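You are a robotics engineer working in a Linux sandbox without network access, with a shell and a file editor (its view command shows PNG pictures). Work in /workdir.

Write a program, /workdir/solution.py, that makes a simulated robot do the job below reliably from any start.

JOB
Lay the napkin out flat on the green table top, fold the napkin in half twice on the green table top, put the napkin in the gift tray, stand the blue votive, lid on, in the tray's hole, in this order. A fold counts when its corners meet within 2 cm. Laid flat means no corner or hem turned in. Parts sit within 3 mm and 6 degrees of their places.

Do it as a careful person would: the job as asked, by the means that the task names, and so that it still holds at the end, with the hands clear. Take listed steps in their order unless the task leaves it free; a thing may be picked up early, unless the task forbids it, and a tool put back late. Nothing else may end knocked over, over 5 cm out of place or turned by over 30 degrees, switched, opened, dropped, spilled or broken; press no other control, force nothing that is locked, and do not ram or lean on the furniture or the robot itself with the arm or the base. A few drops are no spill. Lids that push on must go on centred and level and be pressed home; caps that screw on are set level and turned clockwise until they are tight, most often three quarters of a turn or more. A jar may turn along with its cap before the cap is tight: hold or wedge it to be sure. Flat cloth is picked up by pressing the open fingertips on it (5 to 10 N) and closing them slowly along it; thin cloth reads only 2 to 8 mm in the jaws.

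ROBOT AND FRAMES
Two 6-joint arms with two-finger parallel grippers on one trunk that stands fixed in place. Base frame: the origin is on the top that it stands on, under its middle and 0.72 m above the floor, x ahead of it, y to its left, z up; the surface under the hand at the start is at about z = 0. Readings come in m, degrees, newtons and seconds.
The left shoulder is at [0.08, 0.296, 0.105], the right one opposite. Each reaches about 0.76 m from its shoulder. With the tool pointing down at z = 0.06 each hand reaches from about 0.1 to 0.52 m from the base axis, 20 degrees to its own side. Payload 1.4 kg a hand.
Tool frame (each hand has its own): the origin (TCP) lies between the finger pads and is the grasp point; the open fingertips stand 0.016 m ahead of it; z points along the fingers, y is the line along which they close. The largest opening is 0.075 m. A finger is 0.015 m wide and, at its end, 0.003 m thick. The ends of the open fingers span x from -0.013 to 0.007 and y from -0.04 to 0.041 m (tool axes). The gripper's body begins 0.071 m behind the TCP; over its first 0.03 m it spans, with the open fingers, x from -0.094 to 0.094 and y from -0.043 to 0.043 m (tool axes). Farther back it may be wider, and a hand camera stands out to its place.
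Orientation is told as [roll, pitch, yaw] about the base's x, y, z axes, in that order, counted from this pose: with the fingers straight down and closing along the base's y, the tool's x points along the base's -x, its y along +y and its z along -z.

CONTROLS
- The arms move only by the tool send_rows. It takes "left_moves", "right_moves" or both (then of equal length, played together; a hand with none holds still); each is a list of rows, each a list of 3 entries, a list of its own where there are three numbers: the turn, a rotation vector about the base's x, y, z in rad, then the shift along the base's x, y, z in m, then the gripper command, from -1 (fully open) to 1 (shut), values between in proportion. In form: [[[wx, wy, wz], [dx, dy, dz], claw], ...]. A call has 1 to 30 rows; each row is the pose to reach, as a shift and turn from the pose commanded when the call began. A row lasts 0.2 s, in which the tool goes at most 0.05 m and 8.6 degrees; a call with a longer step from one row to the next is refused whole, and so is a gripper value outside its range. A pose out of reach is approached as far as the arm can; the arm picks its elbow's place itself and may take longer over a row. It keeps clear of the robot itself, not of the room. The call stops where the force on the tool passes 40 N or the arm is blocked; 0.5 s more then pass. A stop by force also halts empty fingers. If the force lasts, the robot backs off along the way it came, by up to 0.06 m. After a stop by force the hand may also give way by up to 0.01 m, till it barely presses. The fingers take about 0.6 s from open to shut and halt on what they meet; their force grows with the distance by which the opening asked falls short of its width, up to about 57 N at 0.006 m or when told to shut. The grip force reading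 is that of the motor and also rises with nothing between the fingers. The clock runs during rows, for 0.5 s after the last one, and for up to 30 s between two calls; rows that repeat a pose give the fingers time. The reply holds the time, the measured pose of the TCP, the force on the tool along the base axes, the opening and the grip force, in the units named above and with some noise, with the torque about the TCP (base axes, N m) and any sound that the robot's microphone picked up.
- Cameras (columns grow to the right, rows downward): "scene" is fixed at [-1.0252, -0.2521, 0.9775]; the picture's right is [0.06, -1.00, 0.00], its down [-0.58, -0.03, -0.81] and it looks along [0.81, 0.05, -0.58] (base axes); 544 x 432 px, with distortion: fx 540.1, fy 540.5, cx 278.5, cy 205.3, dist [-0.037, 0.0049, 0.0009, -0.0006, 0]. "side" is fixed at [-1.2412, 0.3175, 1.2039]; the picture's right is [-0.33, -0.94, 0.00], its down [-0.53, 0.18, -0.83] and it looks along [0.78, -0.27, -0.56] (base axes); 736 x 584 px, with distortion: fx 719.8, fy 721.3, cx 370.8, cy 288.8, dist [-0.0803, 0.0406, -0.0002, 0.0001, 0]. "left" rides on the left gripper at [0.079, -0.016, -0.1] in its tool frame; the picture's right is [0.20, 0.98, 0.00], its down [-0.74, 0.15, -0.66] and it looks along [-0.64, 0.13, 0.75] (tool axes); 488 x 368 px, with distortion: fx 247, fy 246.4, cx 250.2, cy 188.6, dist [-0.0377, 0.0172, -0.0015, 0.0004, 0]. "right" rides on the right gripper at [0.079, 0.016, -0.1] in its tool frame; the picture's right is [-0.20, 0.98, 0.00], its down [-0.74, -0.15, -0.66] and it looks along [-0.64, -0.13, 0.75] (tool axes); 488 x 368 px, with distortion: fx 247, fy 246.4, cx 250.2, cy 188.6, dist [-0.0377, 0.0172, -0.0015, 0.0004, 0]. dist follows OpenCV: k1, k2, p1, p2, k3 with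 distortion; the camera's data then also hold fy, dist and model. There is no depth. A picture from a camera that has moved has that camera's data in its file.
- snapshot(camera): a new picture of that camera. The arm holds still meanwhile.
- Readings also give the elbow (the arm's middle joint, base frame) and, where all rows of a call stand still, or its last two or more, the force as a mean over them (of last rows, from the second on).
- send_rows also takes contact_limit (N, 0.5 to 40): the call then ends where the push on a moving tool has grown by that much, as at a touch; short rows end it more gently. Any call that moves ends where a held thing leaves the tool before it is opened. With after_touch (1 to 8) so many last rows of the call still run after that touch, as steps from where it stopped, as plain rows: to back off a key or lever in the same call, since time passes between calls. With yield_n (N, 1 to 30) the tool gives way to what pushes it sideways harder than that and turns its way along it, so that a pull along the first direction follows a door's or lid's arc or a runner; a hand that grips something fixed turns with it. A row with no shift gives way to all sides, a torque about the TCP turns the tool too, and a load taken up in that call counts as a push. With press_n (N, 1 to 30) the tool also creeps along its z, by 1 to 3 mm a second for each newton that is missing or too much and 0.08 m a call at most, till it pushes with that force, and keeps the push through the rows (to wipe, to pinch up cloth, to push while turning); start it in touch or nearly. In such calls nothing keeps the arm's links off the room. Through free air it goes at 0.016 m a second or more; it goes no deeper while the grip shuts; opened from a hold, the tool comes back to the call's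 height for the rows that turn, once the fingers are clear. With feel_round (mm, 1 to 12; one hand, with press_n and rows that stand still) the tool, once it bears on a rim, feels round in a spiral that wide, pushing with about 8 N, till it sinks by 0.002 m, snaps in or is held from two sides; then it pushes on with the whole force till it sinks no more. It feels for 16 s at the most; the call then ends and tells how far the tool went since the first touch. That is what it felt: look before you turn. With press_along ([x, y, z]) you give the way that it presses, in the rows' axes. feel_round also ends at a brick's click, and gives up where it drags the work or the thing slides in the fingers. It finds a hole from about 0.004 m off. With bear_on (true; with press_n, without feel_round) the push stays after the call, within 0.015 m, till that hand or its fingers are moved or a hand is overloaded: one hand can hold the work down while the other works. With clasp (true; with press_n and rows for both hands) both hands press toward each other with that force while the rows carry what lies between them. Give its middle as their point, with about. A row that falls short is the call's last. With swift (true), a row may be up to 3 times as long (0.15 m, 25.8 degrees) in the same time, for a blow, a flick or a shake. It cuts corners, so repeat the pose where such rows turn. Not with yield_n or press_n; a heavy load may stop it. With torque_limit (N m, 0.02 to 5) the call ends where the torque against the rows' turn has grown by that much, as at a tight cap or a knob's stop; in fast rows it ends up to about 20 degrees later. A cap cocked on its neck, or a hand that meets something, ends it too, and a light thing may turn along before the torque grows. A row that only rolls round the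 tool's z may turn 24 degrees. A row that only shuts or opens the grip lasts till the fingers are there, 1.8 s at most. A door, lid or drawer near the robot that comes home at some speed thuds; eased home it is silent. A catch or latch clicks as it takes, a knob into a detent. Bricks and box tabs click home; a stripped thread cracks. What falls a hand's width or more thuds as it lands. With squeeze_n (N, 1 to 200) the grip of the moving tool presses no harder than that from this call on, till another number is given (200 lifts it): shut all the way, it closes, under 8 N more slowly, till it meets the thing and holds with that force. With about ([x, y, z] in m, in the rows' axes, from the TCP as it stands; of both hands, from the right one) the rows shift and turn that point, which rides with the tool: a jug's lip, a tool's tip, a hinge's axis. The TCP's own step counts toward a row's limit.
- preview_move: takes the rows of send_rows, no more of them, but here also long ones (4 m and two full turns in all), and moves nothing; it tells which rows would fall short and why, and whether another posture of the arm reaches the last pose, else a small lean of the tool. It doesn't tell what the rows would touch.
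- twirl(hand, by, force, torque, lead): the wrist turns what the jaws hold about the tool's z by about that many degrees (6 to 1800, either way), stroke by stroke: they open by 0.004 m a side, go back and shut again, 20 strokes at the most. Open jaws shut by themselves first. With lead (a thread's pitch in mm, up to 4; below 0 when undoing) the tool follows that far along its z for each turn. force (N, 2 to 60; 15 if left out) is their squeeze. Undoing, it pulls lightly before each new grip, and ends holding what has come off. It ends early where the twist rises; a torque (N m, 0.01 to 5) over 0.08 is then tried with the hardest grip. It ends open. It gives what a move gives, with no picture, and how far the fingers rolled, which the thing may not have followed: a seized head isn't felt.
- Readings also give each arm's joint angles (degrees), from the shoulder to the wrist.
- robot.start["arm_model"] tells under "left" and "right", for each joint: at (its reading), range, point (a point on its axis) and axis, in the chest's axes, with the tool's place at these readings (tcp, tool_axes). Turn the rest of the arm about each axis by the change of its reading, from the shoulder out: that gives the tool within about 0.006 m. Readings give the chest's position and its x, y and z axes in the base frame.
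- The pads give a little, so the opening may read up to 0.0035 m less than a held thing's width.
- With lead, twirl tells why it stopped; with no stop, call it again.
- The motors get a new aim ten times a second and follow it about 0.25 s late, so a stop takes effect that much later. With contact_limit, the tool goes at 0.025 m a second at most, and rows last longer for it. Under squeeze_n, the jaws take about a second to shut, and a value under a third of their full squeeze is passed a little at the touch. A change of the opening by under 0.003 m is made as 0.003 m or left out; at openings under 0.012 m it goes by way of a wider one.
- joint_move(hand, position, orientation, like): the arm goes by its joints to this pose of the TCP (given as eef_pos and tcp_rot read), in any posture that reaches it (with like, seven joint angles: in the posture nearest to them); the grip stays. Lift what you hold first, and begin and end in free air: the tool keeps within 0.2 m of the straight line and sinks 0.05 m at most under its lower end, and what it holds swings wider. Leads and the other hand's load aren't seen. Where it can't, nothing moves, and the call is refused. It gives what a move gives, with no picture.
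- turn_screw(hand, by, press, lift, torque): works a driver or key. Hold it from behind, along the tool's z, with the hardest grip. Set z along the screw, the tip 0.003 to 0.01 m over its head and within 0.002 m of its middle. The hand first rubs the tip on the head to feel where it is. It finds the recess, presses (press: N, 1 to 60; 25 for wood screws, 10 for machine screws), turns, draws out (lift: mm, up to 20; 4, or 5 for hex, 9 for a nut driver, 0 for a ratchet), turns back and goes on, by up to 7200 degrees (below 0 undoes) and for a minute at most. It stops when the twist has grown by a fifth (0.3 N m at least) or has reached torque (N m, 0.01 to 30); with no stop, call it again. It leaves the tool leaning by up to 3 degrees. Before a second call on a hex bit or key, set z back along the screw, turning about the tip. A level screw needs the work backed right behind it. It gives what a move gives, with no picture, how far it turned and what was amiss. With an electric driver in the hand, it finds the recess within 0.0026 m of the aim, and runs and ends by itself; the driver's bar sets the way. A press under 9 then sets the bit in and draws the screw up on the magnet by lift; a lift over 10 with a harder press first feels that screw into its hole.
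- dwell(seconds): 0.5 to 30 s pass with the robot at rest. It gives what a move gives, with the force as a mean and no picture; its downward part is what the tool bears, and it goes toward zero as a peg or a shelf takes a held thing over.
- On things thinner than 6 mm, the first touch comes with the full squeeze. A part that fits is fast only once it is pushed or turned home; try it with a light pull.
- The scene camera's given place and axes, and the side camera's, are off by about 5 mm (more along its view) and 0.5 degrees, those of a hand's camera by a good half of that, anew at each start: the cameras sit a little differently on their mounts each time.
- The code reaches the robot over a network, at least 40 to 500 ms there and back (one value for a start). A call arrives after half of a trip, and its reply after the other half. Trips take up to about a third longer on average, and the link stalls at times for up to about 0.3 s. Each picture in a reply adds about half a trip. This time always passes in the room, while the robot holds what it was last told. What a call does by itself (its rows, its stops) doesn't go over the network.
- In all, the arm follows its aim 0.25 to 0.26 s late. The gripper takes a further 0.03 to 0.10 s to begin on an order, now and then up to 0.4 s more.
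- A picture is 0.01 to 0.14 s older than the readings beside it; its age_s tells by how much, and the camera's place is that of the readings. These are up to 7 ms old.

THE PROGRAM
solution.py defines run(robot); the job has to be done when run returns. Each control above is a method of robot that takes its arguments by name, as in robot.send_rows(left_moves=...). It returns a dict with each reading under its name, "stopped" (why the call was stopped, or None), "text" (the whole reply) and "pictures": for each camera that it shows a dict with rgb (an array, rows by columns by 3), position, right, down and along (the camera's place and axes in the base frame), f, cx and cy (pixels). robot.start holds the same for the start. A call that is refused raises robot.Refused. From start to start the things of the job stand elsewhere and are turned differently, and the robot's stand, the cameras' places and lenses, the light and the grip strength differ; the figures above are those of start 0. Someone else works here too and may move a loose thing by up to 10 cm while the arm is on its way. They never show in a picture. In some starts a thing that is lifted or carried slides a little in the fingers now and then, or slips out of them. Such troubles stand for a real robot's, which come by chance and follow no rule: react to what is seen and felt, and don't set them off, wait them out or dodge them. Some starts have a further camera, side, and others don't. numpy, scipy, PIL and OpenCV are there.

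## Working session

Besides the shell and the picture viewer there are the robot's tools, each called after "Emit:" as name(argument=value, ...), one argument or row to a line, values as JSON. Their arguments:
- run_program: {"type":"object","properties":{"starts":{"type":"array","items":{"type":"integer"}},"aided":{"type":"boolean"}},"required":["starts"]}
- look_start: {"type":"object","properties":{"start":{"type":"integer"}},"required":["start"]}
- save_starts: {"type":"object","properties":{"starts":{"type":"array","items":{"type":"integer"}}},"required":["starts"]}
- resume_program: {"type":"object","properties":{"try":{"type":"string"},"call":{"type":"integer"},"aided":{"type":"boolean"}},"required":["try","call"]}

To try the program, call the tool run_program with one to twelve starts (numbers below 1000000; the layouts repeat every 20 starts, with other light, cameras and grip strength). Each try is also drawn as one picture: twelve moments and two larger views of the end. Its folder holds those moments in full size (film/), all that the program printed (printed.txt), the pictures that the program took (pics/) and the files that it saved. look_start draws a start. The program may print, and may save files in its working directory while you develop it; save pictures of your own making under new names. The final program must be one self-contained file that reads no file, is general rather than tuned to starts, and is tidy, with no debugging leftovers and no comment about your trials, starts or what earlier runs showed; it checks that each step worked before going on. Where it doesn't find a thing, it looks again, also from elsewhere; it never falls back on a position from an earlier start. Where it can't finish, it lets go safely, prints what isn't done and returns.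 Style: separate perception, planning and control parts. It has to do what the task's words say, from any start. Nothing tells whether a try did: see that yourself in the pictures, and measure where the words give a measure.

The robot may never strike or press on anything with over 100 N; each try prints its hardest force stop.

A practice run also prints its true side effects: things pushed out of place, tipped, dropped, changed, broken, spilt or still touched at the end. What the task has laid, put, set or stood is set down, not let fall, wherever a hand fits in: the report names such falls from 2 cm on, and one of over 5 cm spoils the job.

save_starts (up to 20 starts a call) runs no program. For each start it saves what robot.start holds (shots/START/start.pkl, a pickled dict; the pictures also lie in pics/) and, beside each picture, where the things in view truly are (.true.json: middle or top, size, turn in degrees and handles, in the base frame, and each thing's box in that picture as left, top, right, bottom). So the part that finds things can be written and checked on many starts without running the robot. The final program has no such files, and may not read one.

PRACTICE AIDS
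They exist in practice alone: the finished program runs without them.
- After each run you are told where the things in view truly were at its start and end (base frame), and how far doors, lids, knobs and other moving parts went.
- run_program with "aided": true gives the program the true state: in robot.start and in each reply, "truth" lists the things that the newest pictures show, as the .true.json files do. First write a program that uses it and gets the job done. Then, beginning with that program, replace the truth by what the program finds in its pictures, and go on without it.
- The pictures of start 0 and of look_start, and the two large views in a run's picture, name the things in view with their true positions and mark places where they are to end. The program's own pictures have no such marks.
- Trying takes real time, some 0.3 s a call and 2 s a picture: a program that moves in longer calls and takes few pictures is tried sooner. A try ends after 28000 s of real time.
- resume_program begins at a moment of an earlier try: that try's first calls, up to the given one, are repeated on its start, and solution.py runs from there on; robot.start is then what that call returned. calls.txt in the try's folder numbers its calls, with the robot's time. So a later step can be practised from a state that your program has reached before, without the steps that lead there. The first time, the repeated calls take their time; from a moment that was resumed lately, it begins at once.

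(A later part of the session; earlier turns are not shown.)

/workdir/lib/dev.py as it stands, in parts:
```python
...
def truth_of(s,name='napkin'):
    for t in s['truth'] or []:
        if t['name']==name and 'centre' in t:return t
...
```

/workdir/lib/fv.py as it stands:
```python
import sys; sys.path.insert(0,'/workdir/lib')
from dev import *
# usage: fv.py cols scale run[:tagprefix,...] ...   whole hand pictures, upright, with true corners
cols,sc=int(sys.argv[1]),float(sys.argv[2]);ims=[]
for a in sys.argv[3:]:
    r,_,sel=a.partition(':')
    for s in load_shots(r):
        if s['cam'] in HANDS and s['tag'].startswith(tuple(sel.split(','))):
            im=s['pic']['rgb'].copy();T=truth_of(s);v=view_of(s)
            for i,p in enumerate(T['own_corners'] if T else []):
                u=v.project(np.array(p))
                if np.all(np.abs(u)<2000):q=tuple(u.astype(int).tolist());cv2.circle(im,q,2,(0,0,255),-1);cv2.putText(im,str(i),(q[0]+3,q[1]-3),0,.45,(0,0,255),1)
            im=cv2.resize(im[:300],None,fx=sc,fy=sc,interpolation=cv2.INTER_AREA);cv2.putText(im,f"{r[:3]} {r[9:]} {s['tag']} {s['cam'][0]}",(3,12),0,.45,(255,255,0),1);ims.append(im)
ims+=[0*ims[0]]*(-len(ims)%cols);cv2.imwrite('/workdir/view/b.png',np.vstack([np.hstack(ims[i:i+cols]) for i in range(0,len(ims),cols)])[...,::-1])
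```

View /workdir/view/a.png

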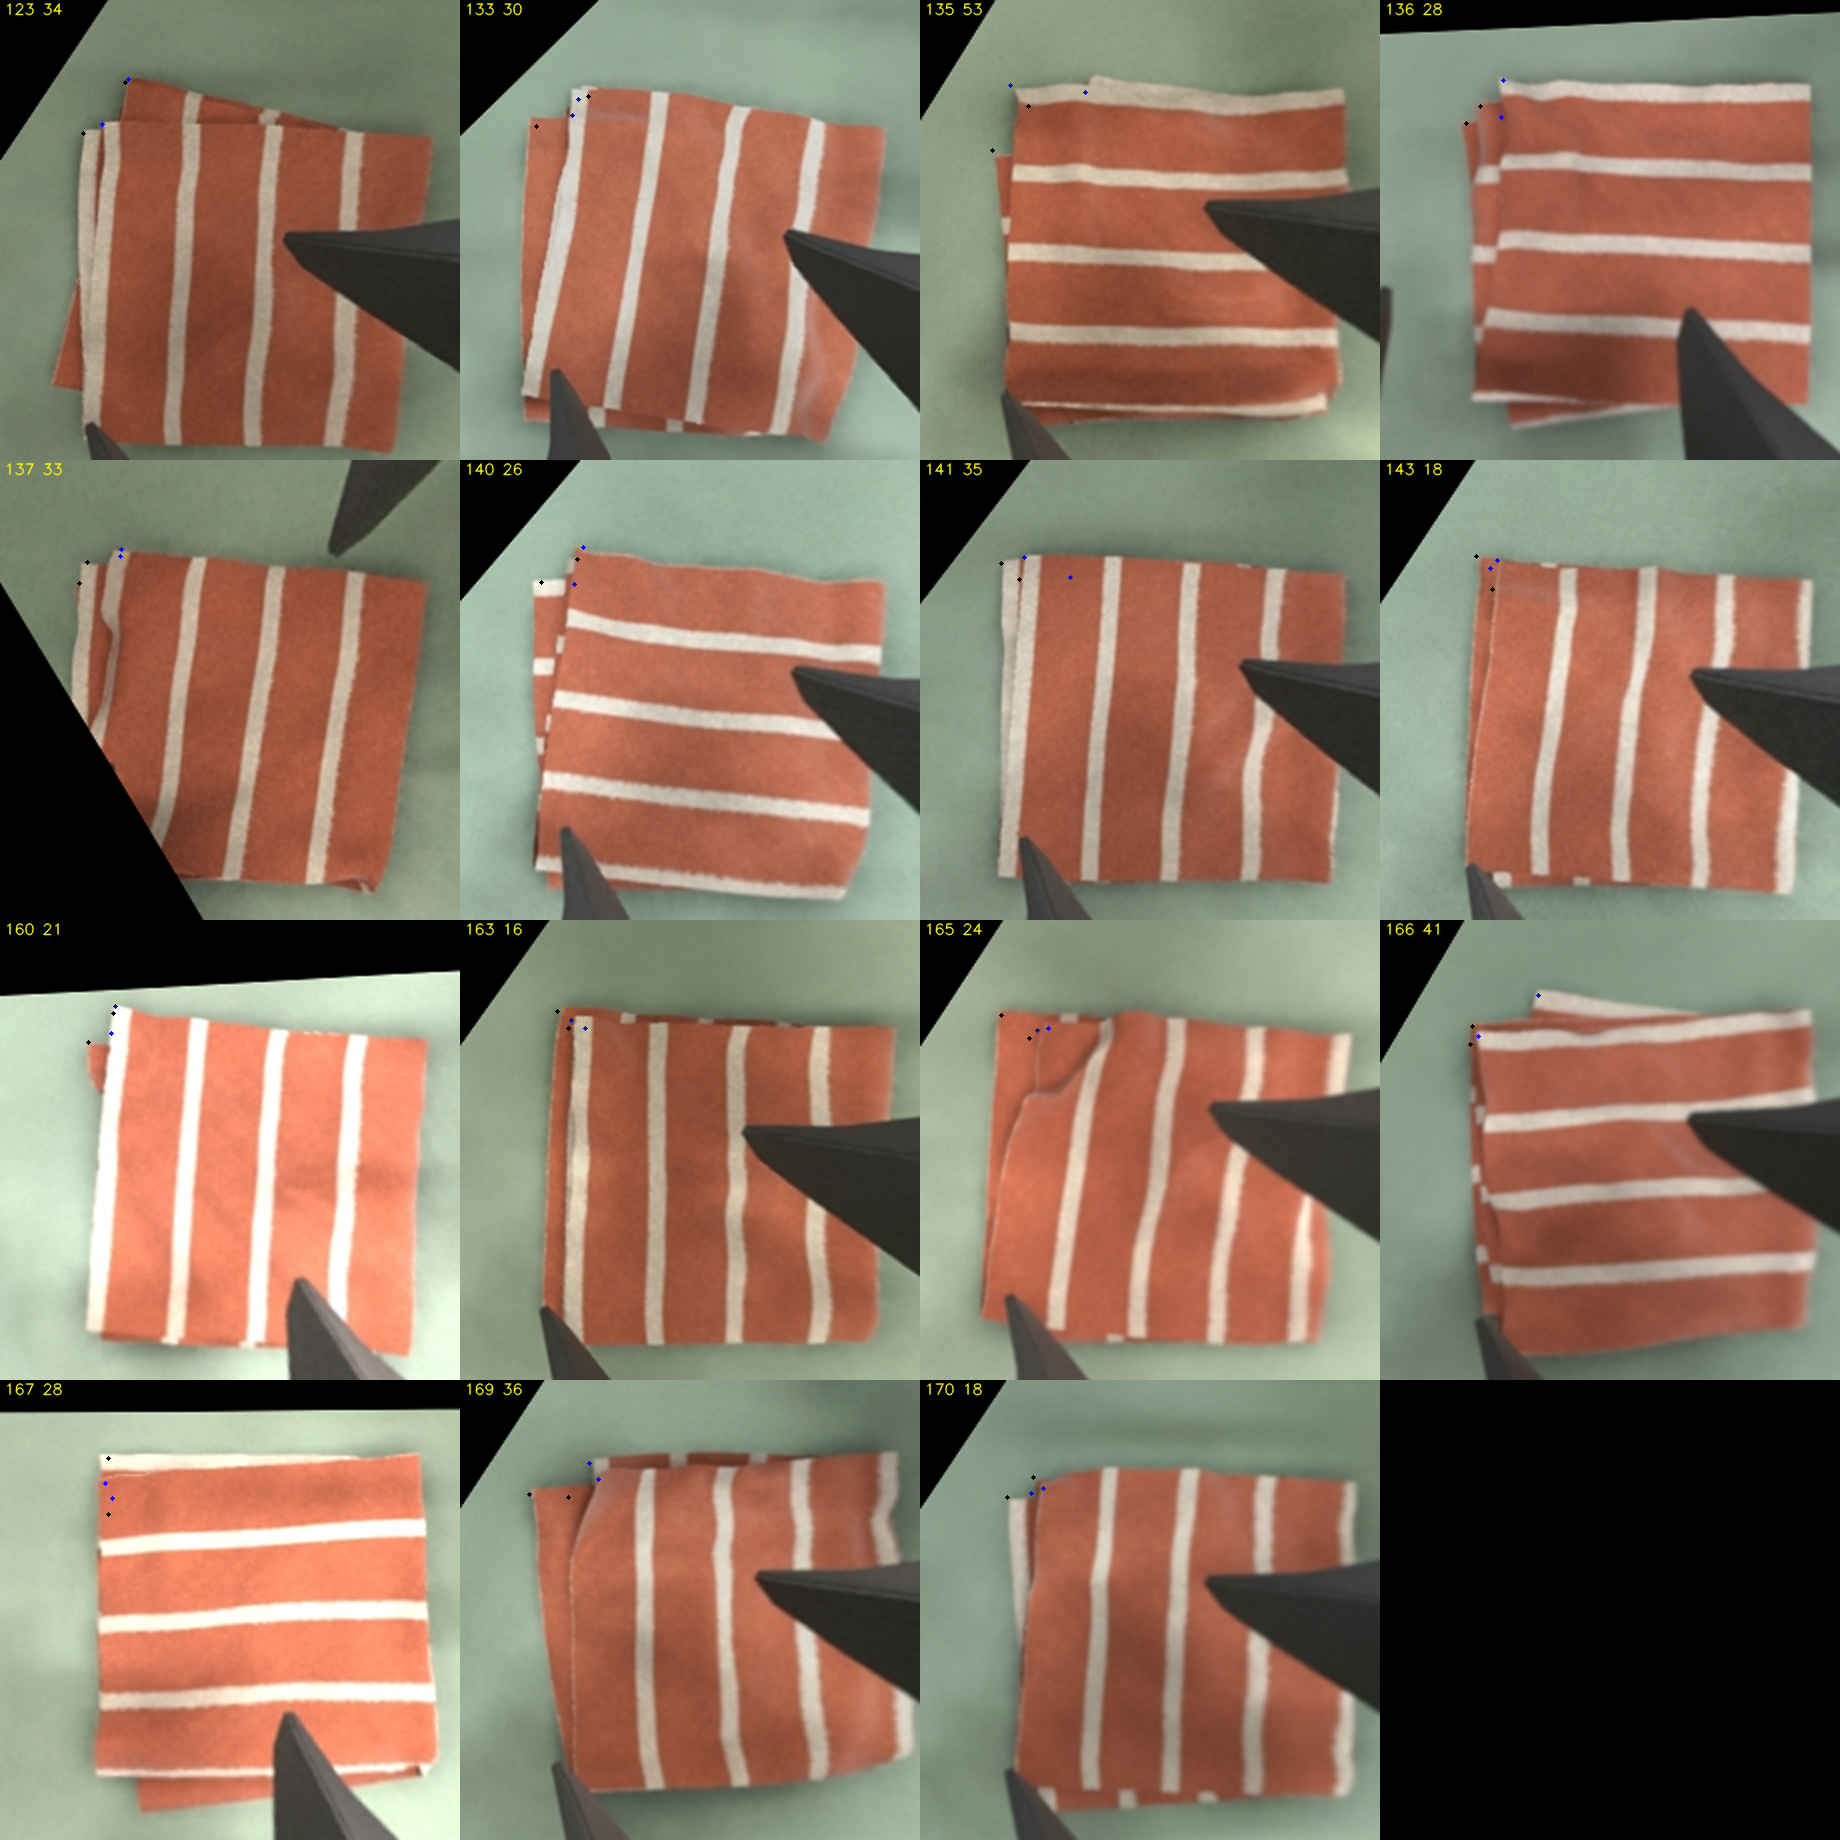

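```bash
cd /workdir; cat > /tmp/w/tb.py <<'E'
import sys;sys.path.insert(0,'/tmp/w')
from fv import *
from folds import ids
for r in D:
    if r['fold']==1:F=r
    elif len(r['close'])==2:
        A=r['before'];Q=np.array(truth_of(r['close'][1])['own_corners']);A0=np.array(truth_of(r['close'][0])['own_corners'])
        I=[int(np.argmin(np.linalg.norm(A0-a,axis=1))) for a in A];Q=Q[I];B=r['true']
        d=(Q-A)*1000
        print(r['name'][-3:],'moved by the right pinch y: B- %3.0f T- %3.0f T+ %3.0f B+ %3.0f'%tuple(d[:,1]),'T loop %.0f B loop %.0f'%(d[1,1]-d[2,1],d[0,1]-d[3,1]),
          'strip T short %.0f'%(1000*(A[1,1]-A[0,1]-A[2,1]+A[3,1])/2),'final %.0f'%(500*(B[0,1]+B[3,1]-B[1,1]-B[2,1])),r['close'][1]['state']['right_opening'])
E
python3 /tmp/w/tb.py; grep -n 'fold done\|DONE\|pinch' runs/093_start170/log.txt | tail -12 | cut -c1-120; sed -n '160,200p' runs/093_start170/calls.txt | cut -c1-150
```

```text
133 moved by the right pinch y: B-  27 T-  31 T+ -26 B+ -27 T loop 57 B loop 54 strip T short 3 final 7 0.0023
135 moved by the right pinch y: B-  23 T-  29 T+ -25 B+ -25 T loop 54 B loop 48 strip T short 6 final 18 0.0027
136 moved by the right pinch y: B-  24 T-  28 T+ -27 B+ -19 T loop 55 B loop 43 strip T short 4 final 16 0.0024
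137 moved by the right pinch y: B-  21 T-  29 T+ -26 B+ -24 T loop 55 B loop 45 strip T short 7 final 23 0.0023
140 moved by the right pinch y: B-  24 T-  27 T+ -27 B+ -27 T loop 54 B loop 51 strip T short 7 final 10 0.0024
141 moved by the right pinch y: B-  25 T-  25 T+ -25 B+ -24 T loop 50 B loop 49 strip T short 6 final 18 0.0027
143 moved by the right pinch y: B-  23 T-  28 T+ -27 B+ -24 T loop 55 B loop 47 strip T short -3 final 5 0.0023
160 moved by the right pinch y: B-  24 T-  28 T+ -28 B+ -25 T loop 56 B loop 49 strip T short 1 final 6 0.003
163 moved by the right pinch y: B-  26 T-  26 T+ -27 B+ -26 T loop 53 B loop 52 strip T short 3 final 7 0.0024
165 moved by the right pinch y: B-  24 T-  24 T+ -28 B+ -26 T loop 52 B loop 50 strip T short 6 final 14 0.0025
166 moved by the right pinch y: B-  25 T-  40 T+ -19 B+ -18 T loop 59 B loop 43 strip T short 1 final 18 0.0024
167 moved by the right pinch y: B-  24 T-  26 T+ -35 B+ -33 T loop 61 B loop 57 strip T short 2 final 0 0.0024
169 moved by the right pinch y: B-  21 T-  26 T+ -16 B+ -15 T loop 42 B loop 36 strip T short 0 final 20 0.0024
170 moved by the right pinch y: B-  22 T-  29 T+ -31 B+ -30 T loop 60 B loop 52 strip T short 1 final 9 0.0027
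171 moved by the right pinch y: B-  29 T-  30 T+ -22 B+ -21 T loop 52 B loop 50 strip T short 5 final -6 0.0026
71:   pinch l t286 #129 [310, 115] lean -24 yaw -12 tip [322, 99, 3] 0.0015 tilt -0.9 OK
72:   pinch r t286 #129 [319, -136] lean -24 yaw -0 tip [332, -125, 4] 0.0015 tilt 0.4 OK
81:DONE 1 t340 #150 0.95 gaps [287, 314] spread 430 [[26, -151, 1], [61, 146, 10], [347, 125, 1], [338, -183, 5]]
85:   pinch l t350 #156 [202, 121] lean -7 yaw -94 tip [202, 119, 3] 0.0015 tilt -0.1 OK
86:   pinch r t350 #156 [184, -156] lean -7 yaw 86 tip [183, -154, 5] 0.0023 tilt 0.1 OK
87: fold done True t358 #160
91:DONE 2 t366 #165 0.5 gaps [9, 1] spread 309 [[284, -149, 1], [280, 160, 4], [271, 159, 2], [283, -149, 4]]
95:   pinch r t380 #171 [261, 1] lean -4 yaw -2 tip [263, 4, 5] 0.0027 tilt 1.0 OK
98:   pinch l t396 #177 [145, -4] lean 0 yaw 178 tip [146, -6, 4] 0.0084 tilt 0.4 OK
99: fold done True t405 #181
103:DONE 3 t413 #186 0.26 gaps [7, 12] spread 18 [[271, 39, 1], [280, 26, 4], [275, 21, 3], [273, 27, 1]]
107:   pinch r t438 #196 [154, -97] lean 0 yaw -43 tip [162, -85, 5] 0.0023 tilt -2.3 OK
160 358.4 s send_rows
161 362.7 s send_rows
162 362.8 s snapshot
163 363.1 s snapshot
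164 366.4 s send_rows
165 366.6 s snapshot
166 370.5 s send_rows
167 373.1 s send_rows
168 373.2 s snapshot
169 375.0 s send_rows
170 376.0 s send_rows
171 380.3 s send_rows
172 382.3 s send_rows
173 385.4 s send_rows
174 385.5 s snapshot
175 387.2 s send_rows
176 388.2 s send_rows
177 396.3 s send_rows
178 399.8 s send_rows
179 402.1 s send_rows
180 403.6 s send_rows
181 405.3 s send_rows
182 410.7 s send_rows
183 410.8 s snapshot
184 411.1 s snapshot
185 412.8 s send_rows
186 412.9 s snapshot
187 413.5 s snapshot
188 419.1 s send_rows
189 419.2 s snapshot
190 419.6 s snapshot
191 426.0 s send_rows
192 431.7 s send_rows
193 431.8 s snapshot
194 433.5 s send_rows
195 434.5 s send_rows
196 437.6 s send_rows
197 442.1 s send_rows
198 442.2 s snapshot
199 448.0 s send_rows
200 451.9 s send_rows
```

```bash
cd /workdir; cat src/e_viewplan.py src/c_motion.py; cat lib/x.py | head -60
```

```text
def disc_points(centre, radius, z=0.0):
    ring = [np.asarray(centre[:2]) + r * heading(a) for r, n in ((radius, 12), (radius / 2, 6))
            for a in np.linspace(0, 2 * np.pi, n, endpoint=False)]
    return np.array([at_height(p, z) for p in ring + [centre]])


def best_lookout(arm, camera, targets, q_now, neighbour, lowest=0.10, sharp=900.0):
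    """Joint angles from which the hand's camera sees most of `targets`, large and from above.
    `neighbour` holds the other arm's balls, which may also block the sight;
    `sharp` is the resolution in pixels a metre beyond which nothing is gained."""
    chain, view = arm.chain, camera.model
    free = camera.free_pixels(FULL_OPENING, margin=9).astype(np.uint8)
    free[[0, -1]], free[:, [0, -1]] = 0, 0
    room = cv2.distanceTransform(free, cv2.DIST_L2, 3) - cv2.distanceTransform(1 - free, cv2.DIST_L2, 3)
    mount_place, mount_axes = camera.mount()

    def worth(q):
        position, axes = chain.pose(q)
        position = position + arm.base
        place = position + axes @ mount_place
        sight = targets - place[:, None]
        pixels = view.pixels(sight @ axes @ mount_axes.T)
        index = np.clip(np.rint(pixels).astype(int), 0, view.size - 1)
        inside = room[index[..., 1], index[..., 0]] - np.abs(pixels - index).sum(-1)
        distance = np.linalg.norm(sight, axis=2)
        steep = np.clip(-sight[..., 2] / distance, 0, 1)
        quality = np.minimum(view.lens[0, 0] * steep / distance / sharp, 1.0) ** 0.6 * steep
        reach = np.einsum("nbk,ntk->nbt", neighbour - place[:, None], sight / distance[..., None])
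        aside = np.sum((neighbour - place[:, None]) ** 2, -1)[..., None] - reach ** 2
        blocked = np.any((aside < chain.ball_radius[:, None] ** 2) & (reach > 0) & (reach < distance[:, None]), axis=1)
        value = np.mean(quality * ~blocked * np.clip(inside / 14, 0, 1) + 0.001 * np.minimum(inside, 0).clip(-200), 1)
        low = np.minimum((position + axes @ TIP)[:, 2] - 0.04 * np.abs(axes[:, 2, 1]), place[:, 2] - 0.03)
        tight = np.maximum.reduce([0.015 - arm.clearance(q, neighbour), lowest - low,
                                   0.1 * (axes[:, 2, 2] + 0.45), np.zeros(len(q))])
        return value - 20 * tight - 0.02 * np.abs(q - q_now).max(1)

    random = np.random.default_rng(0)
    low, high = arm.limits()
    low, high = low + 0.03, high - 0.03
    middle = arm.guess(targets.mean(0)) + np.radians([0, -10, -15, 0, 0, 0])
    pool = np.clip(middle + random.normal(size=(2500, 6)) * np.radians([30, 25, 25, 20, 25, 70]), low, high)
    for spread in (14, 9, 6, 4, 2.5, 1.5):
        best = pool[np.argsort(-np.concatenate([worth(part) for part in np.array_split(pool, 1 + len(pool) // 500)]))[:16]]
        scatter = random.normal(size=(480, 6)) * np.radians(spread) * [0.7, 0.7, 0.7, 1, 1, 2]
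        pool = np.vstack([best, np.clip(np.repeat(best, 30, 0) + scatter, low, high)])
    return pool[np.argmax(worth(pool))]
class Move:
    """A goal for one hand: fingertip place, tool axes and opening; what is left out stays."""

    def __init__(self, point=None, axes=None, opening=None):
        self.point = None if point is None else np.asarray(point, float)
        self.axes, self.opening = axes, opening

    @classmethod
    def easy(cls, arm, point, yaw):
        """A move to the point with a yaw as near to that one as the wrist allows."""
        point = np.array(point, float)
        facing = arm.facing(point)
        return cls(point, arm.easy_axes(point, facing + np.clip(wrap(yaw - facing), -1.9, 1.9)))


class Motion:
    """Turns goals into rows, sends them and keeps track of what is commanded."""

    ROW_SHIFT, ROW_TURN, CALL_ROWS = 0.046, np.radians(8.2), 30
    SWIFT = 0.25        # above this speed, rows are three times as long

    def __init__(self, robot, model):
        self.robot = robot
        self.reply = robot.start
        chest = np.array(robot.start["chest position"])
        self.arms = {h: Arm(model[h], chest) for h in HANDS}
        self.commanded = {h: self.read_joints(h) for h in HANDS}
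        self.opening = {h: FULL_OPENING for h in HANDS}

    def reading(self, hand, name):
        return np.array(self.reply[f"{hand}_{name}"], float)

    def read_joints(self, hand):
        """The joint readings, refined by the TCP's reading, which has the finer steps."""
        chain = self.arms[hand].chain
        q = np.radians(self.reading(hand, "joint angles")[JOINTS])
        position, _, points, spins, _ = chain.state(q)
        J = np.cross(spins, position - points).T
        return q + J.T @ np.linalg.solve(J @ J.T + 0.005 * np.eye(3), self.reading(hand, "eef_pos") - position)

    def joints(self, hand):
        return self.read_joints(hand) + self.arms[hand].offset

    def aimed_joints(self, hand):
        return self.commanded[hand] + self.arms[hand].offset

    def tip(self, hand):
        return self.arms[hand].tip(self.joints(hand))

    def aim(self, hand):
        return self.arms[hand].tip(self.aimed_joints(hand))

    def balls(self, hand):
        return self.arms[hand].balls(self.aimed_joints(hand))

    def plan(self, goals, speed=0.18, least_rows=1, start=None):
        """Rows (true joint angles, opening) for each hand along straight legs through its goals,
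        and the worst miss on the way. The speed may be given for each leg."""
        goals = {h: g if isinstance(g, list) else [g] for h, g in goals.items()}
        latest = {h: self.aimed_joints(h) for h in HANDS} | (start or {})
        paths = {h: [(latest[h], self.opening[h])] for h in goals}
        wanted = {h: self.arms[h].tip(latest[h]) for h in goals}
        worst = 0.0
        for leg, pace in enumerate(np.broadcast_to(speed, max(len(g) for g in goals.values()))):
            legs, count, stride = {}, least_rows, 3 if pace > self.SWIFT else 1
            for hand, moves in goals.items():
                move = moves[leg] if leg < len(moves) else Move()
                point, axes = wanted[hand]
                end = (point if move.point is None else move.point, axes if move.axes is None else move.axes)
                axes_at, angle = self._swing(self.arms[hand], point, axes, *end)
                opening = paths[hand][-1][1]
                legs[hand] = (point, end[0], axes_at, opening, opening if move.opening is None else move.opening)
                count = max(count, np.linalg.norm(end[0] - point) / (0.2 * pace), 1.05 * angle / (stride * self.ROW_TURN))
                wanted[hand] = end
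            count, steps = int(np.ceil(count - 1e-6)), 2 * stride - 1       # long rows are solved in several steps
            for step in range(1, count * steps + 1):
                row, share = {}, step / (count * steps)
                for hand, (a, b, axes_at, open_a, open_b) in legs.items():
                    neighbour = self.arms[OTHER[hand]].balls(latest[OTHER[hand]])
                    latest[hand], miss = self.arms[hand].follow(a + (b - a) * share, axes_at(share), latest[hand], neighbour)
                    row[hand] = (latest[hand], open_a + (open_b - open_a) * share)
                    worst = max(worst, miss)
                if step % steps == 0:
                    self._append(paths, row, stride)
        return {h: p[1:] for h, p in paths.items()}, worst

    @staticmethod
    def _swing(arm, start, start_axes, end, end_axes):
        """The tool's axes along a leg, turning the way that the wrist's roll allows, and the angle."""
        def split(point, axes):
            tilt = unit(np.cross(-UP, axes[:, 2])) * np.arccos(np.clip(-axes[2, 2], -1, 1))
            facing = arm.facing(point)
            return tilt, facing + wrap(yaw_of(axes) - facing)
        (tilt_a, yaw_a), (tilt_b, yaw_b) = split(start, start_axes), split(end, end_axes)

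        def axes_at(share):
            return turn(tilt_a + (tilt_b - tilt_a) * share) @ tool_axes(yaw_a + (yaw_b - yaw_a) * share)
        return axes_at, float(np.hypot(np.linalg.norm(tilt_b - tilt_a), yaw_b - yaw_a))

    def _append(self, paths, row, stride=1):
        """Adds a row, in as many parts as the limits on one step ask for."""
        for parts in range(1, 200):
            shares = np.linspace(0, 1, parts + 1)
            steps = {h: np.array([paths[h][-1][0] + (q - paths[h][-1][0]) * s for s in shares]) for h, (q, _) in row.items()}
            poses = [self.arms[h].read_pose(steps[h]) for h in row]
            if all(np.linalg.norm(np.diff(p, axis=0), axis=1).max() <= stride * self.ROW_SHIFT
                   and np.linalg.norm(turn_vector(r[1:] @ np.swapaxes(r[:-1], 1, 2)), axis=1).max() <= stride * self.ROW_TURN
                   for p, r in poses):
                break
        for hand, (_, opening) in row.items():
            before = paths[hand][-1][1]
            paths[hand] += list(zip(steps[hand][1:], before + (opening - before) * shares[1:]))

    def play(self, paths, rest=0, slack=0.018, **options):
        """Sends the rows; returns why they were stopped, or None. The tools may end `slack` off their aims."""
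        paths = {h: p + [p[-1]] * rest for h, p in paths.items()}
        for first in range(0, len(next(iter(paths.values()))), self.CALL_ROWS):
            rows, part = {}, {h: p[first:first + self.CALL_ROWS] for h, p in paths.items()}
            for hand, path in part.items():
                arm = self.arms[hand]
                p0, r0 = arm.chain.pose(self.commanded[hand])
                poses = [(*arm.read_pose(q), opening) for q, opening in path]
                rows[f"{hand}_moves"] = [[turn_vector(r @ r0.T).tolist(), (p - p0).tolist(), claw_for(opening)]
                                         for p, r, opening in poses]
            self.reply = self.robot.send_rows(**rows, **options)
            stopped = self.reply["stopped"]
            for hand, path in part.items():
                self.commanded[hand] = path[-1][0] - self.arms[hand].offset
                self.opening[hand] = path[-1][1]
                if "press_n" not in options and not stopped and self._astray(hand) > slack:
                    stopped = "fell short"
                if self.reply["stopped"] or "out of reach" in self.reply["text"]:
                    self.commanded[hand] = self.read_joints(hand)
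                elif "press_n" in options:
                    self._keep_height(hand)
            if stopped:
                return stopped
        return None

    def _keep_height(self, hand):
        """A press leaves the command at the height where the tool has come to bear."""
        arm, (point, axes) = self.arms[hand], self.aim(hand)
        q = arm.follow(at_height(point, self.tip(hand)[0][2]), axes, self.aimed_joints(hand), None)[0]
        self.commanded[hand] = q - arm.offset

    def _astray(self, hand):
        (point, axes), (aim, aim_axes) = self.tip(hand), self.aim(hand)
        return max(np.linalg.norm(point - aim), 0.18 * np.linalg.norm(turn_vector(axes @ aim_axes.T)))

    def leading(self, hand, point, axes):
        """A move that brings the hand there although its soft joints lag as they do now."""
        (tip, tip_axes), (aim, aim_axes) = self.tip(hand), self.aim(hand)
        return Move(point + at_height(aim - tip, 0.0), aim_axes @ tip_axes.T @ axes)

    def go(self, goals, speed=0.18, least_rows=1, **options):
        """Moves the fingertips along straight legs."""
        paths, miss = self.plan(goals, speed, least_rows)
        if np.max(speed) > self.SWIFT:
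            options["swift"] = True
        return "out of reach" if miss > options.get("slack", 0.015) else self.play(paths, **options)

    def travel(self, postures, opening=None, floor=0.085):
        """Moves hands through free air to postures, by a new way if they are held up. Returns why they did not get there."""
        for berths in ((0.035, 0.012), (0.05, 0.035, 0.012)):
            stopped = self._travel(postures, opening, floor, berths)
            self.commanded.update({h: self.read_joints(h) for h in postures if self._astray(h) > 0.006})
            if stopped != "fell short":
                break
        return stopped

    def _travel(self, postures, opening, floor, berths):
        """The hands rise first if they are low, and move at the same time where that is safe."""
        low = {h: self.arms[h].off_foot(self.aim(h)[0]) for h in postures if self.aim(h)[0][2] < floor}
        rises = {h: [Move(point + UP * 0.008), Move(at_height(point, floor + 0.01))] for h, point in low.items()}
        rises = rises and self.plan(rises, speed=0.22)[0]
        latest = {h: rises[h][-1][0] if h in rises else self.aimed_joints(h) for h in HANDS}
        for berth, order in itertools.product(berths, itertools.permutations(postures)):
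            paths = self._in_turn(order, dict(latest), postures, opening, floor, berth)
            if paths:
                break
        else:
            return "no way"
        if len(paths) == 2:
            (first, lead), (second, follow) = paths.items()
            for delay in range(0, len(lead) + 2, 2):
                paths = self._padded({first: lead, second: follow[:1] * delay + follow})
                q, others = (np.array([row[0] for row in paths[h]]) for h in (first, second))
                room = self.arms[first].room_beside(q, self.arms[second].balls(others))
                if room.min() > min(room[0], room[-1], berth) - 0.003:
                    break
        count = len(next(iter(rises.values()), []))
        return self.play({h: rises.get(h, path[:1] * count) + path[1:] for h, path in paths.items()}, rest=1)

    def _in_turn(self, order, latest, postures, opening, floor, berth):
        """The rows by which the hands reach their postures one after the other; None if there is no way."""
        paths = {h: [(latest[h], self.opening[h])] for h in order}
        for hand in order:
            neighbour = self.arms[OTHER[hand]].balls(latest[OTHER[hand]])
            route = self.arms[hand].route(latest[hand], postures[hand], neighbour, floor, berth)
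            if route is None:
                return None
            for via in route:
                self._append(paths, {hand: (via, self.opening[hand] if opening is None else opening)})
            latest[hand] = postures[hand]
        return paths

    @staticmethod
    def _padded(paths):
        count = max(len(path) for path in paths.values())
        return {h: path + path[-1:] * (count - len(path)) for h, path in paths.items()}
"""helpers for single experiments"""
from exp import *
def nap(e,cam='scene'):
    e.picture(cam);T=e.nap();P=np.array(T['own_corners']);log('TRUTH',e.tag,e.motion.reply['clock'],T['lies_open'],(1000*P).round().astype(int).tolist());return P
def drag(J,strokes,force=3,yaws=None):
    m,H=J.motion,J.hands
    for h,(a,b) in strokes.items():
        p=at_height(a,.05);arm=m.arms[h];ax=arm.easy_axes(p,arm.facing(p) if yaws is None else yaws[h])
        q,_=arm.follow(p+UP*.04,ax,arm.reach(p,ax[None])[0][0],m.balls(OTHER[h]));m.travel({h:q},0.0,floor=.06)
    m.go({h:Move(at_height(a,.014)) for h,(a,b) in strokes.items()},speed=.12)
    H.touch_down({h:a for h,(a,b) in strokes.items()})
    H.press({h:[Move(at_height(b,m.aim(h)[0][2]))] for h,(a,b) in strokes.items()},force)
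    for h in strokes:say(m,h,'dragged')
    m.go({h:Move(m.aim(h)[0]+UP*.06) for h in strokes},speed=.12)
def view(J,tag,h,c,r):
    J.eyes.tag=tag;J.eyes.look({h:disc_points(c,r)});T=J.eyes.nap();P=np.array(T['own_corners']);log('TRUTH',tag,J.motion.reply['clock'],T['lies_open'],(1000*P).round().astype(int).tolist());return P
def grip_at(J,h,hold,yaw):
    g=Grips(J.motion.arms[h],hold,np.array([yaw]),None);return g.q[0]
def corner_hold(P,i,margin=.01):
    inw=unit(unit(P[(i+1)%4]-P[i])+unit(P[(i-1)%4]-P[i]));return Hold(P[i],bearing(inw),0,margin)
def shot(J,tag,*hs):
    J.eyes.tag=tag
    for h in hs:J.eyes.picture(h)
    T=J.eyes.nap();P=np.array(T['own_corners']);log('TRUTH',tag,J.motion.reply['clock'],T['lies_open'],(1000*P).round().astype(int).tolist());J.eyes.tag='close';return P
def post(J,h,p,ax):
    q,ok=J.motion.arms[h].reach(at_height(p,.004),ax[None]);assert ok[0],(h,p);return q[0]
def iron(J,h,corner,inw,yaw,depth=.05,force=3):
    m,H=J.motion,J.hands;a=corner+depth*heading(inw);ax=tool_axes(yaw);q=post(J,h,a,ax)
    above,_=m.arms[h].follow(at_height(a,.08),ax,q,m.balls(OTHER[h]));m.travel({h:above},0.0,floor=.07)
    m.go({h:Move(at_height(a,.012),ax)},speed=.12);H.touch_down({h:a});z=m.aim(h)[0][2]
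    H.press({h:[Move(at_height(a-s*.0375*heading(inw),z),opening=.075*s) for s in(.33,.66,1)]},force);say(m,h,'ironed')
    m.go({h:Move(m.aim(h)[0]+UP*.08)},speed=.15)
def mid_pinch(J,pts,axs,opening=.036,force=6):
    m,H=J.motion,J.hands
    for h in pts:
        q=post(J,h,pts[h],axs[h]);above,miss=m.arms[h].follow(at_height(pts[h],.08),axs[h],q,m.balls(OTHER[h]));m.travel({h:above},opening,floor=.07)
    m.go({h:Move(at_height(pts[h],.014),axs[h]) for h in pts},speed=.12)
    for h in pts:H.touch_down({h:pts[h]})
    H.press({h:[Move(opening=opening/2),Move(opening=0)] for h in pts},force)
    for h in pts:say(m,h,'pinched')

def both_views(J,tag,c=(.215,0),r=.16):
    J.eyes.tag=tag;J.eyes.look({h:np.array([[c[0]+a*r,c[1]+SIGN[h]*b*r,0] for a,b in[(-1,0),(-1,.5),(-1,1),(-.5,1),(0,1),(.5,1),(1,1),(1,.5),(1,0),(0,.3)]]) for h in HANDS})
    T=J.eyes.nap();P=np.array(T['own_corners']);log('TRUTH',tag,J.motion.reply['clock'],T['lies_open'],(1000*P).round().astype(int).tolist(),(1000*np.linalg.norm(P-np.roll(P,1,0),axis=1)).round());J.eyes.tag='close';return P
def press(J,moves,force,settle=5,**o):
    m=J.motion;paths,_=m.plan(moves,least_rows=3)
    return m.play({h:[(m.aimed_joints(h),m.opening[h])]*settle+p for h,p in paths.items()},rest=1,press_n=force,press_along=[0,0,-1],**o)
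def pinch2(J,starts,ends,axs,opening=.036,force=6,**o):
    m=J.motion;qs={}
    for h in starts:
        qs[h],_=m.arms[h].follow(at_height(starts[h],.07),axs[h],post(J,h,starts[h],axs[h]),None)
    m.travel(qs,opening,floor=.06)
    m.go({h:[Move(tip_over(starts[h],.02,axs[h]),axs[h]),Move(tip_over(starts[h],.006,axs[h]))] for h in starts},speed=.12,least_rows=2)
    for h in starts:say(m,h,'down')
    press(J,{h:[Move(m.aim(h)[0]+at_height(ends[h]-starts[h],0)*s,opening=opening*(1-s)) for s in(.5,1)] for h in starts},force,**o)
    for h in starts:say(m,h,'pinched')
def lean_axes(yaw,apart,toward):
    """lean `apart` about the closing axis, then lean toward"""
    return turn([toward[1],-toward[0],0.])@turn(yaw*UP)@TOOL_DOWN@turn([0,apart,0])
def fold1(J,P,bias=.003):
```

```bash
cd /workdir; wc -l src/*.py; cat src/p_job.py
```

```text
    99 src/a_head.py
   254 src/b_kin.py
   210 src/c_motion.py
    82 src/d_camera.py
    46 src/e_viewplan.py
   107 src/f_colour.py
   123 src/g_calib.py
    58 src/h_eyes.py
   327 src/i_cloth.py
   181 src/i_things.py
   139 src/j_grip.py
   265 src/k_flatplan.py
   120 src/k_foldplan.py
    40 src/k_partplan.py
   206 src/m_hands.py
   144 src/n_parts.py
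   217 src/p_job.py
  2618 total
class Job:
    """The steps of the job, each checked by looking. `to_do` lists what is not done yet."""

    ROUNDS, TRIES = 24, 4

    def __init__(self, motion, eyes):
        self.motion, self.eyes = motion, eyes
        self.hands, self.parts = Hands(motion, eyes), Parts(motion, eyes)
        self.tray = self.votive = self.lid = None
        self.rounds_left = self.ROUNDS
        self.steps_done = 0

    STEPS = ("lay the napkin out flat", "fold it in half", "fold it in half again", "put it in the tray",
             "put the lid on the votive", "stand the votive in the tray's hole")

    def do(self):
        napkin = self.survey_anew()
        while napkin:
            napkin = self.fold_into_tray(self.lay_out(napkin))
        self.put_lid_on()
        self.stand_votive()

    def done(self, count):
        self.steps_done = count
        print(f"{self.motion.reply['clock']:.0f} s, done: {self.STEPS[count - 1]}")

    def clear_hands(self):
        """Lowers whatever is still held till it bears on something, lets go and takes the hands away."""
        motion = self.motion
        shut = [h for h in HANDS if motion.opening[h] == 0]
        if shut:
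            motion.go({h: Move(at_height(motion.aim(h)[0], 0.01)) for h in shut}, contact_limit=8, slack=0.06)
            motion.go({h: Move(opening=FULL_OPENING) for h in shut}, least_rows=3)
        for hand in HANDS:
            self.hands.park(hand)

    def survey(self, region):
        """Looks at the napkin, which is expected in that region, until its whole outline has been seen."""
        middle = region[:, 1].mean()
        napkin = ClothMap([0.2, middle], (0.26, 0.38), self.eyes.open_table)
        targets = {h: region[SIGN[h] * (region[:, 1] - middle) > -0.03] for h in HANDS}
        for count in range(4):
            for view in self.eyes.look(targets):
                napkin.add(view)
            rim = napkin.unseen_rim()
            if napkin.area < 0.004:
                targets = {h: disc_points([0.2, middle + SIGN[h] * (0.1 + 0.08 * count)], 0.22) for h in HANDS}
            elif len(rim) < 60:
                break
            else:
                targets = {self.parts.nearest_hand(np.median(rim, axis=0)): rim[::len(rim) // 24]}
        if napkin.area < 0.004:
            raise Unfinished("the napkin was not found")
        return napkin

    def survey_anew(self):
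        """Looks at the napkin where the scene camera sees it, or else between the arms."""
        points = self.parts.see("scene").napkin_points(0.02)
        return self.survey(disc_points(np.median(points, axis=0) if len(points) > 60 else [0.2, 0.0], 0.17))

    def spread_out(self, napkin, tried, end=None):
        """One round of spreading, by the napkin's end in the direction `end` if that is given.
        Returns the napkin as it then lies, and the holds that are not worth trying next."""
        self.steps_done, self.rounds_left = 0, self.rounds_left - 1
        if self.rounds_left < 0:
            raise Unfinished("the napkin would not come right")
        arms = self.motion.arms
        streak = end and best_streak(napkin, arms, tried, [end])
        spread = None if streak else best_spread(napkin, arms, tried)
        if spread and any(spread.gathers):
            for gather in filter(None, spread.gathers):
                self.hands.gather(gather, napkin)
                napkin = None
            napkin = self.survey(disc_points([0.2, 0.0], 0.2))
            spread = spread.after_gathers(napkin, arms)
        streak = None if spread else streak or best_streak(napkin, arms, tried)
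        if not spread and not streak:
            raise Unfinished("the napkin is out of reach")
        if spread and self.hands.spread(spread, napkin):
            napkin = self.survey(spread.region())
            if spread.lay.turned:
                return self.smooth(napkin, [f for f in napkin.near_end().flaws() if f.vertex[0] < napkin.points[:, 0].min() + 0.05]), []
            return napkin, [*filter(spread.repeats, tried), spread.lay.places(min(spread.widest, SIDE))]
        if streak and self.hands.streak(*streak, napkin):
            return self.survey(disc_points([0.22, 0.0], 0.2)), []
        return self.survey_anew(), tried + [[hold.point for hold in spread.holds] if spread else [streak[1].place]]

    def smooth(self, napkin, flaws):
        """Wipes the flawed corners; returns the napkin as it then lies."""
        wipes = [wipe for wipe in (Wipe(flaw, self.motion.arms) for flaw in flaws[:2] if flaw.depth < 0.035) if wipe.hand]
        for wipe in wipes:
            self.hands.wipe(wipe, napkin)
        return self.survey(napkin.region()) if wipes else napkin

    def lay_out(self, napkin):
        tried = []
        while not napkin.lies_neat(0):
            napkin, tried = self.spread_out(napkin, tried)
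            if napkin.nearly_flat:
                napkin = self.smooth(napkin, napkin.flaws())
        self.done(1)
        return napkin

    def fold_into_tray(self, napkin):
        """Folds the flat napkin twice and puts it in the tray. A step is tried again while the napkin lies as before it.
        If one goes wrong, the napkin is opened again and returned as it then lies."""
        for folds, plan in enumerate((first_fold, second_fold)):
            for count in range(self.TRIES):
                fold = plan(napkin, 0.006 * count)
                napkin = self.survey(fold.region()) if self.hands.fold(fold, napkin) else self.survey_anew()
                if not napkin.lies_neat(folds):
                    break
            if not napkin.lies_neat(folds + 1):
                return self.open_up(napkin)
            self.done(folds + 2)
        for _ in range(self.TRIES):
            if self.put_in_tray(napkin):
                return self.done(4)
            napkin = self.survey_anew()
            if not napkin.lies_neat(2):
                break
        return self.open_up(napkin)

    def open_up(self, napkin):
        """Takes a badly folded napkin by the corners of its top layer, which the folds leave on its far side, to the left."""
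        if napkin.area < 0.36 * SIDE ** 2:
            return self.spread_out(napkin, [], end=np.pi / 4)[0]
        return self.spread_out(napkin, [napkin.quadrangle()[::3]] * 3)[0]

    def find_tray(self):
        self.tray, view = self.parts.search("tray", lambda view: view.tray(), 0.15, self.tray)
        return view

    def see_tray(self, view):
        self.tray = view.tray(self.tray) or view.tray() or self.tray
        return self.tray

    def tray_unless_moved(self, before):
        """The tray where the hand's camera saw it, unless the scene camera shows it elsewhere than `before`."""
        view = self.parts.see("scene")
        now = before and (view.tray(before) or view.tray())
        if now and np.linalg.norm(now.place - before.place) > 0.02:
            self.tray = Pose(self.tray.place + at_height(now.place - before.place, 0.0), now.axes)
        return self.tray

    def put_in_tray(self, napkin):
        """Returns whether the napkin is then seen in the tray."""
        self.find_tray()
        from_afar = self.parts.see("scene").tray(self.tray)
        self.hands.park("left")
        delivery = Delivery(self.motion.arms["right"], napkin.quadrangle())
        self.hands.deliver("right", delivery, napkin, self.tray, lambda: self.tray_unless_moved(from_afar))
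        return self.find_tray().holds_napkin(self.tray)

    def move_part(self, shape, pose, fin_yaw, target, clear, hover, force, home):
        """Takes the lid or the votive and seats it at the place that `target` tells, from a picture or from memory.
        Returns whether it has been let go there."""
        parts, hand = self.parts, self.parts.nearest_hand(pose.place)
        cost, q = part_grip(self.motion.arms[hand], shape, pose, fin_yaw)
        held = parts.take(hand, shape, pose, q) if np.isfinite(cost) else None
        if held is None:
            return False
        for _ in range(3):
            if parts.carry(hand, shape, held, target(None), clear):
                held, place = parts.lower(hand, shape, held, target, [hover, hover])
                if place is not None and parts.seat(hand, held, place, force, home):
                    parts.let_go(hand, shape)
                    return True
            if not parts.holds(hand, shape):
                break
        parts.set_back(hand, shape, held, pose.place)
        return False

    def lid_seat(self, view):
        found = view and (view.round_thing_near(VOTIVE, self.votive) or view.round_thing(VOTIVE))
        self.votive = found or self.votive
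        return self.votive.place + UP * LID_SEAT if found or not view else None

    def hole_floor(self, view):
        hole = view and view.hole(self.see_tray(view))
        return (hole.place if hole else self.tray.at(HOLE_MIDDLE)) + UP * (TRAY_FLOOR - HOLE_MIDDLE[2])

    def put_lid_on(self):
        parts = self.parts
        for _ in range(self.TRIES):
            self.votive = parts.search("votive", lambda view: view.round_thing(VOTIVE), 0.03, self.votive)[0]
            self.lid, view = parts.search("lid", lambda view: view.round_thing(LID), 0.03, self.lid)
            if self.move_part(LID, self.lid, view.fin_yaw(self.lid), self.lid_seat, 0.088, 0.02, 10, -0.002):
                shut = parts.see(parts.nearest_hand(self.votive.place)).round_thing_near(SHUT_VOTIVE, self.votive)
                if shut:
                    self.votive = shut
                    return self.done(5)
        raise Unfinished("the lid would not go on")

    def stand_votive(self):
        parts = self.parts
        for _ in range(self.TRIES):
            self.find_tray()
            self.votive = parts.search("votive", lambda view: view.round_thing(SHUT_VOTIVE), 0.03, self.votive)[0]
            if self.move_part(SHUT_VOTIVE, self.votive, None, self.hole_floor, 0.058, 0.036, 6, 0.005):
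                view = parts.see(parts.nearest_hand(self.tray.place))
                place = self.hole_floor(None)
                standing = view.round_thing_near(SHUT_VOTIVE, Pose(place))
                if standing and np.linalg.norm(standing.place - place) < 0.01:
                    return self.done(6)
        raise Unfinished("the votive would not go into the hole")


def run(robot):
    motion = Motion(robot, robot.start["arm_model"])
    job = Job(motion, Eyes(motion, robot.start))
    try:
        job.do()
    except (Unfinished, robot.Refused) as trouble:
        print(f"Giving up: {trouble}. Not done: {'; '.join(job.STEPS[job.steps_done:])}.")
    finally:
        job.clear_hands()
```

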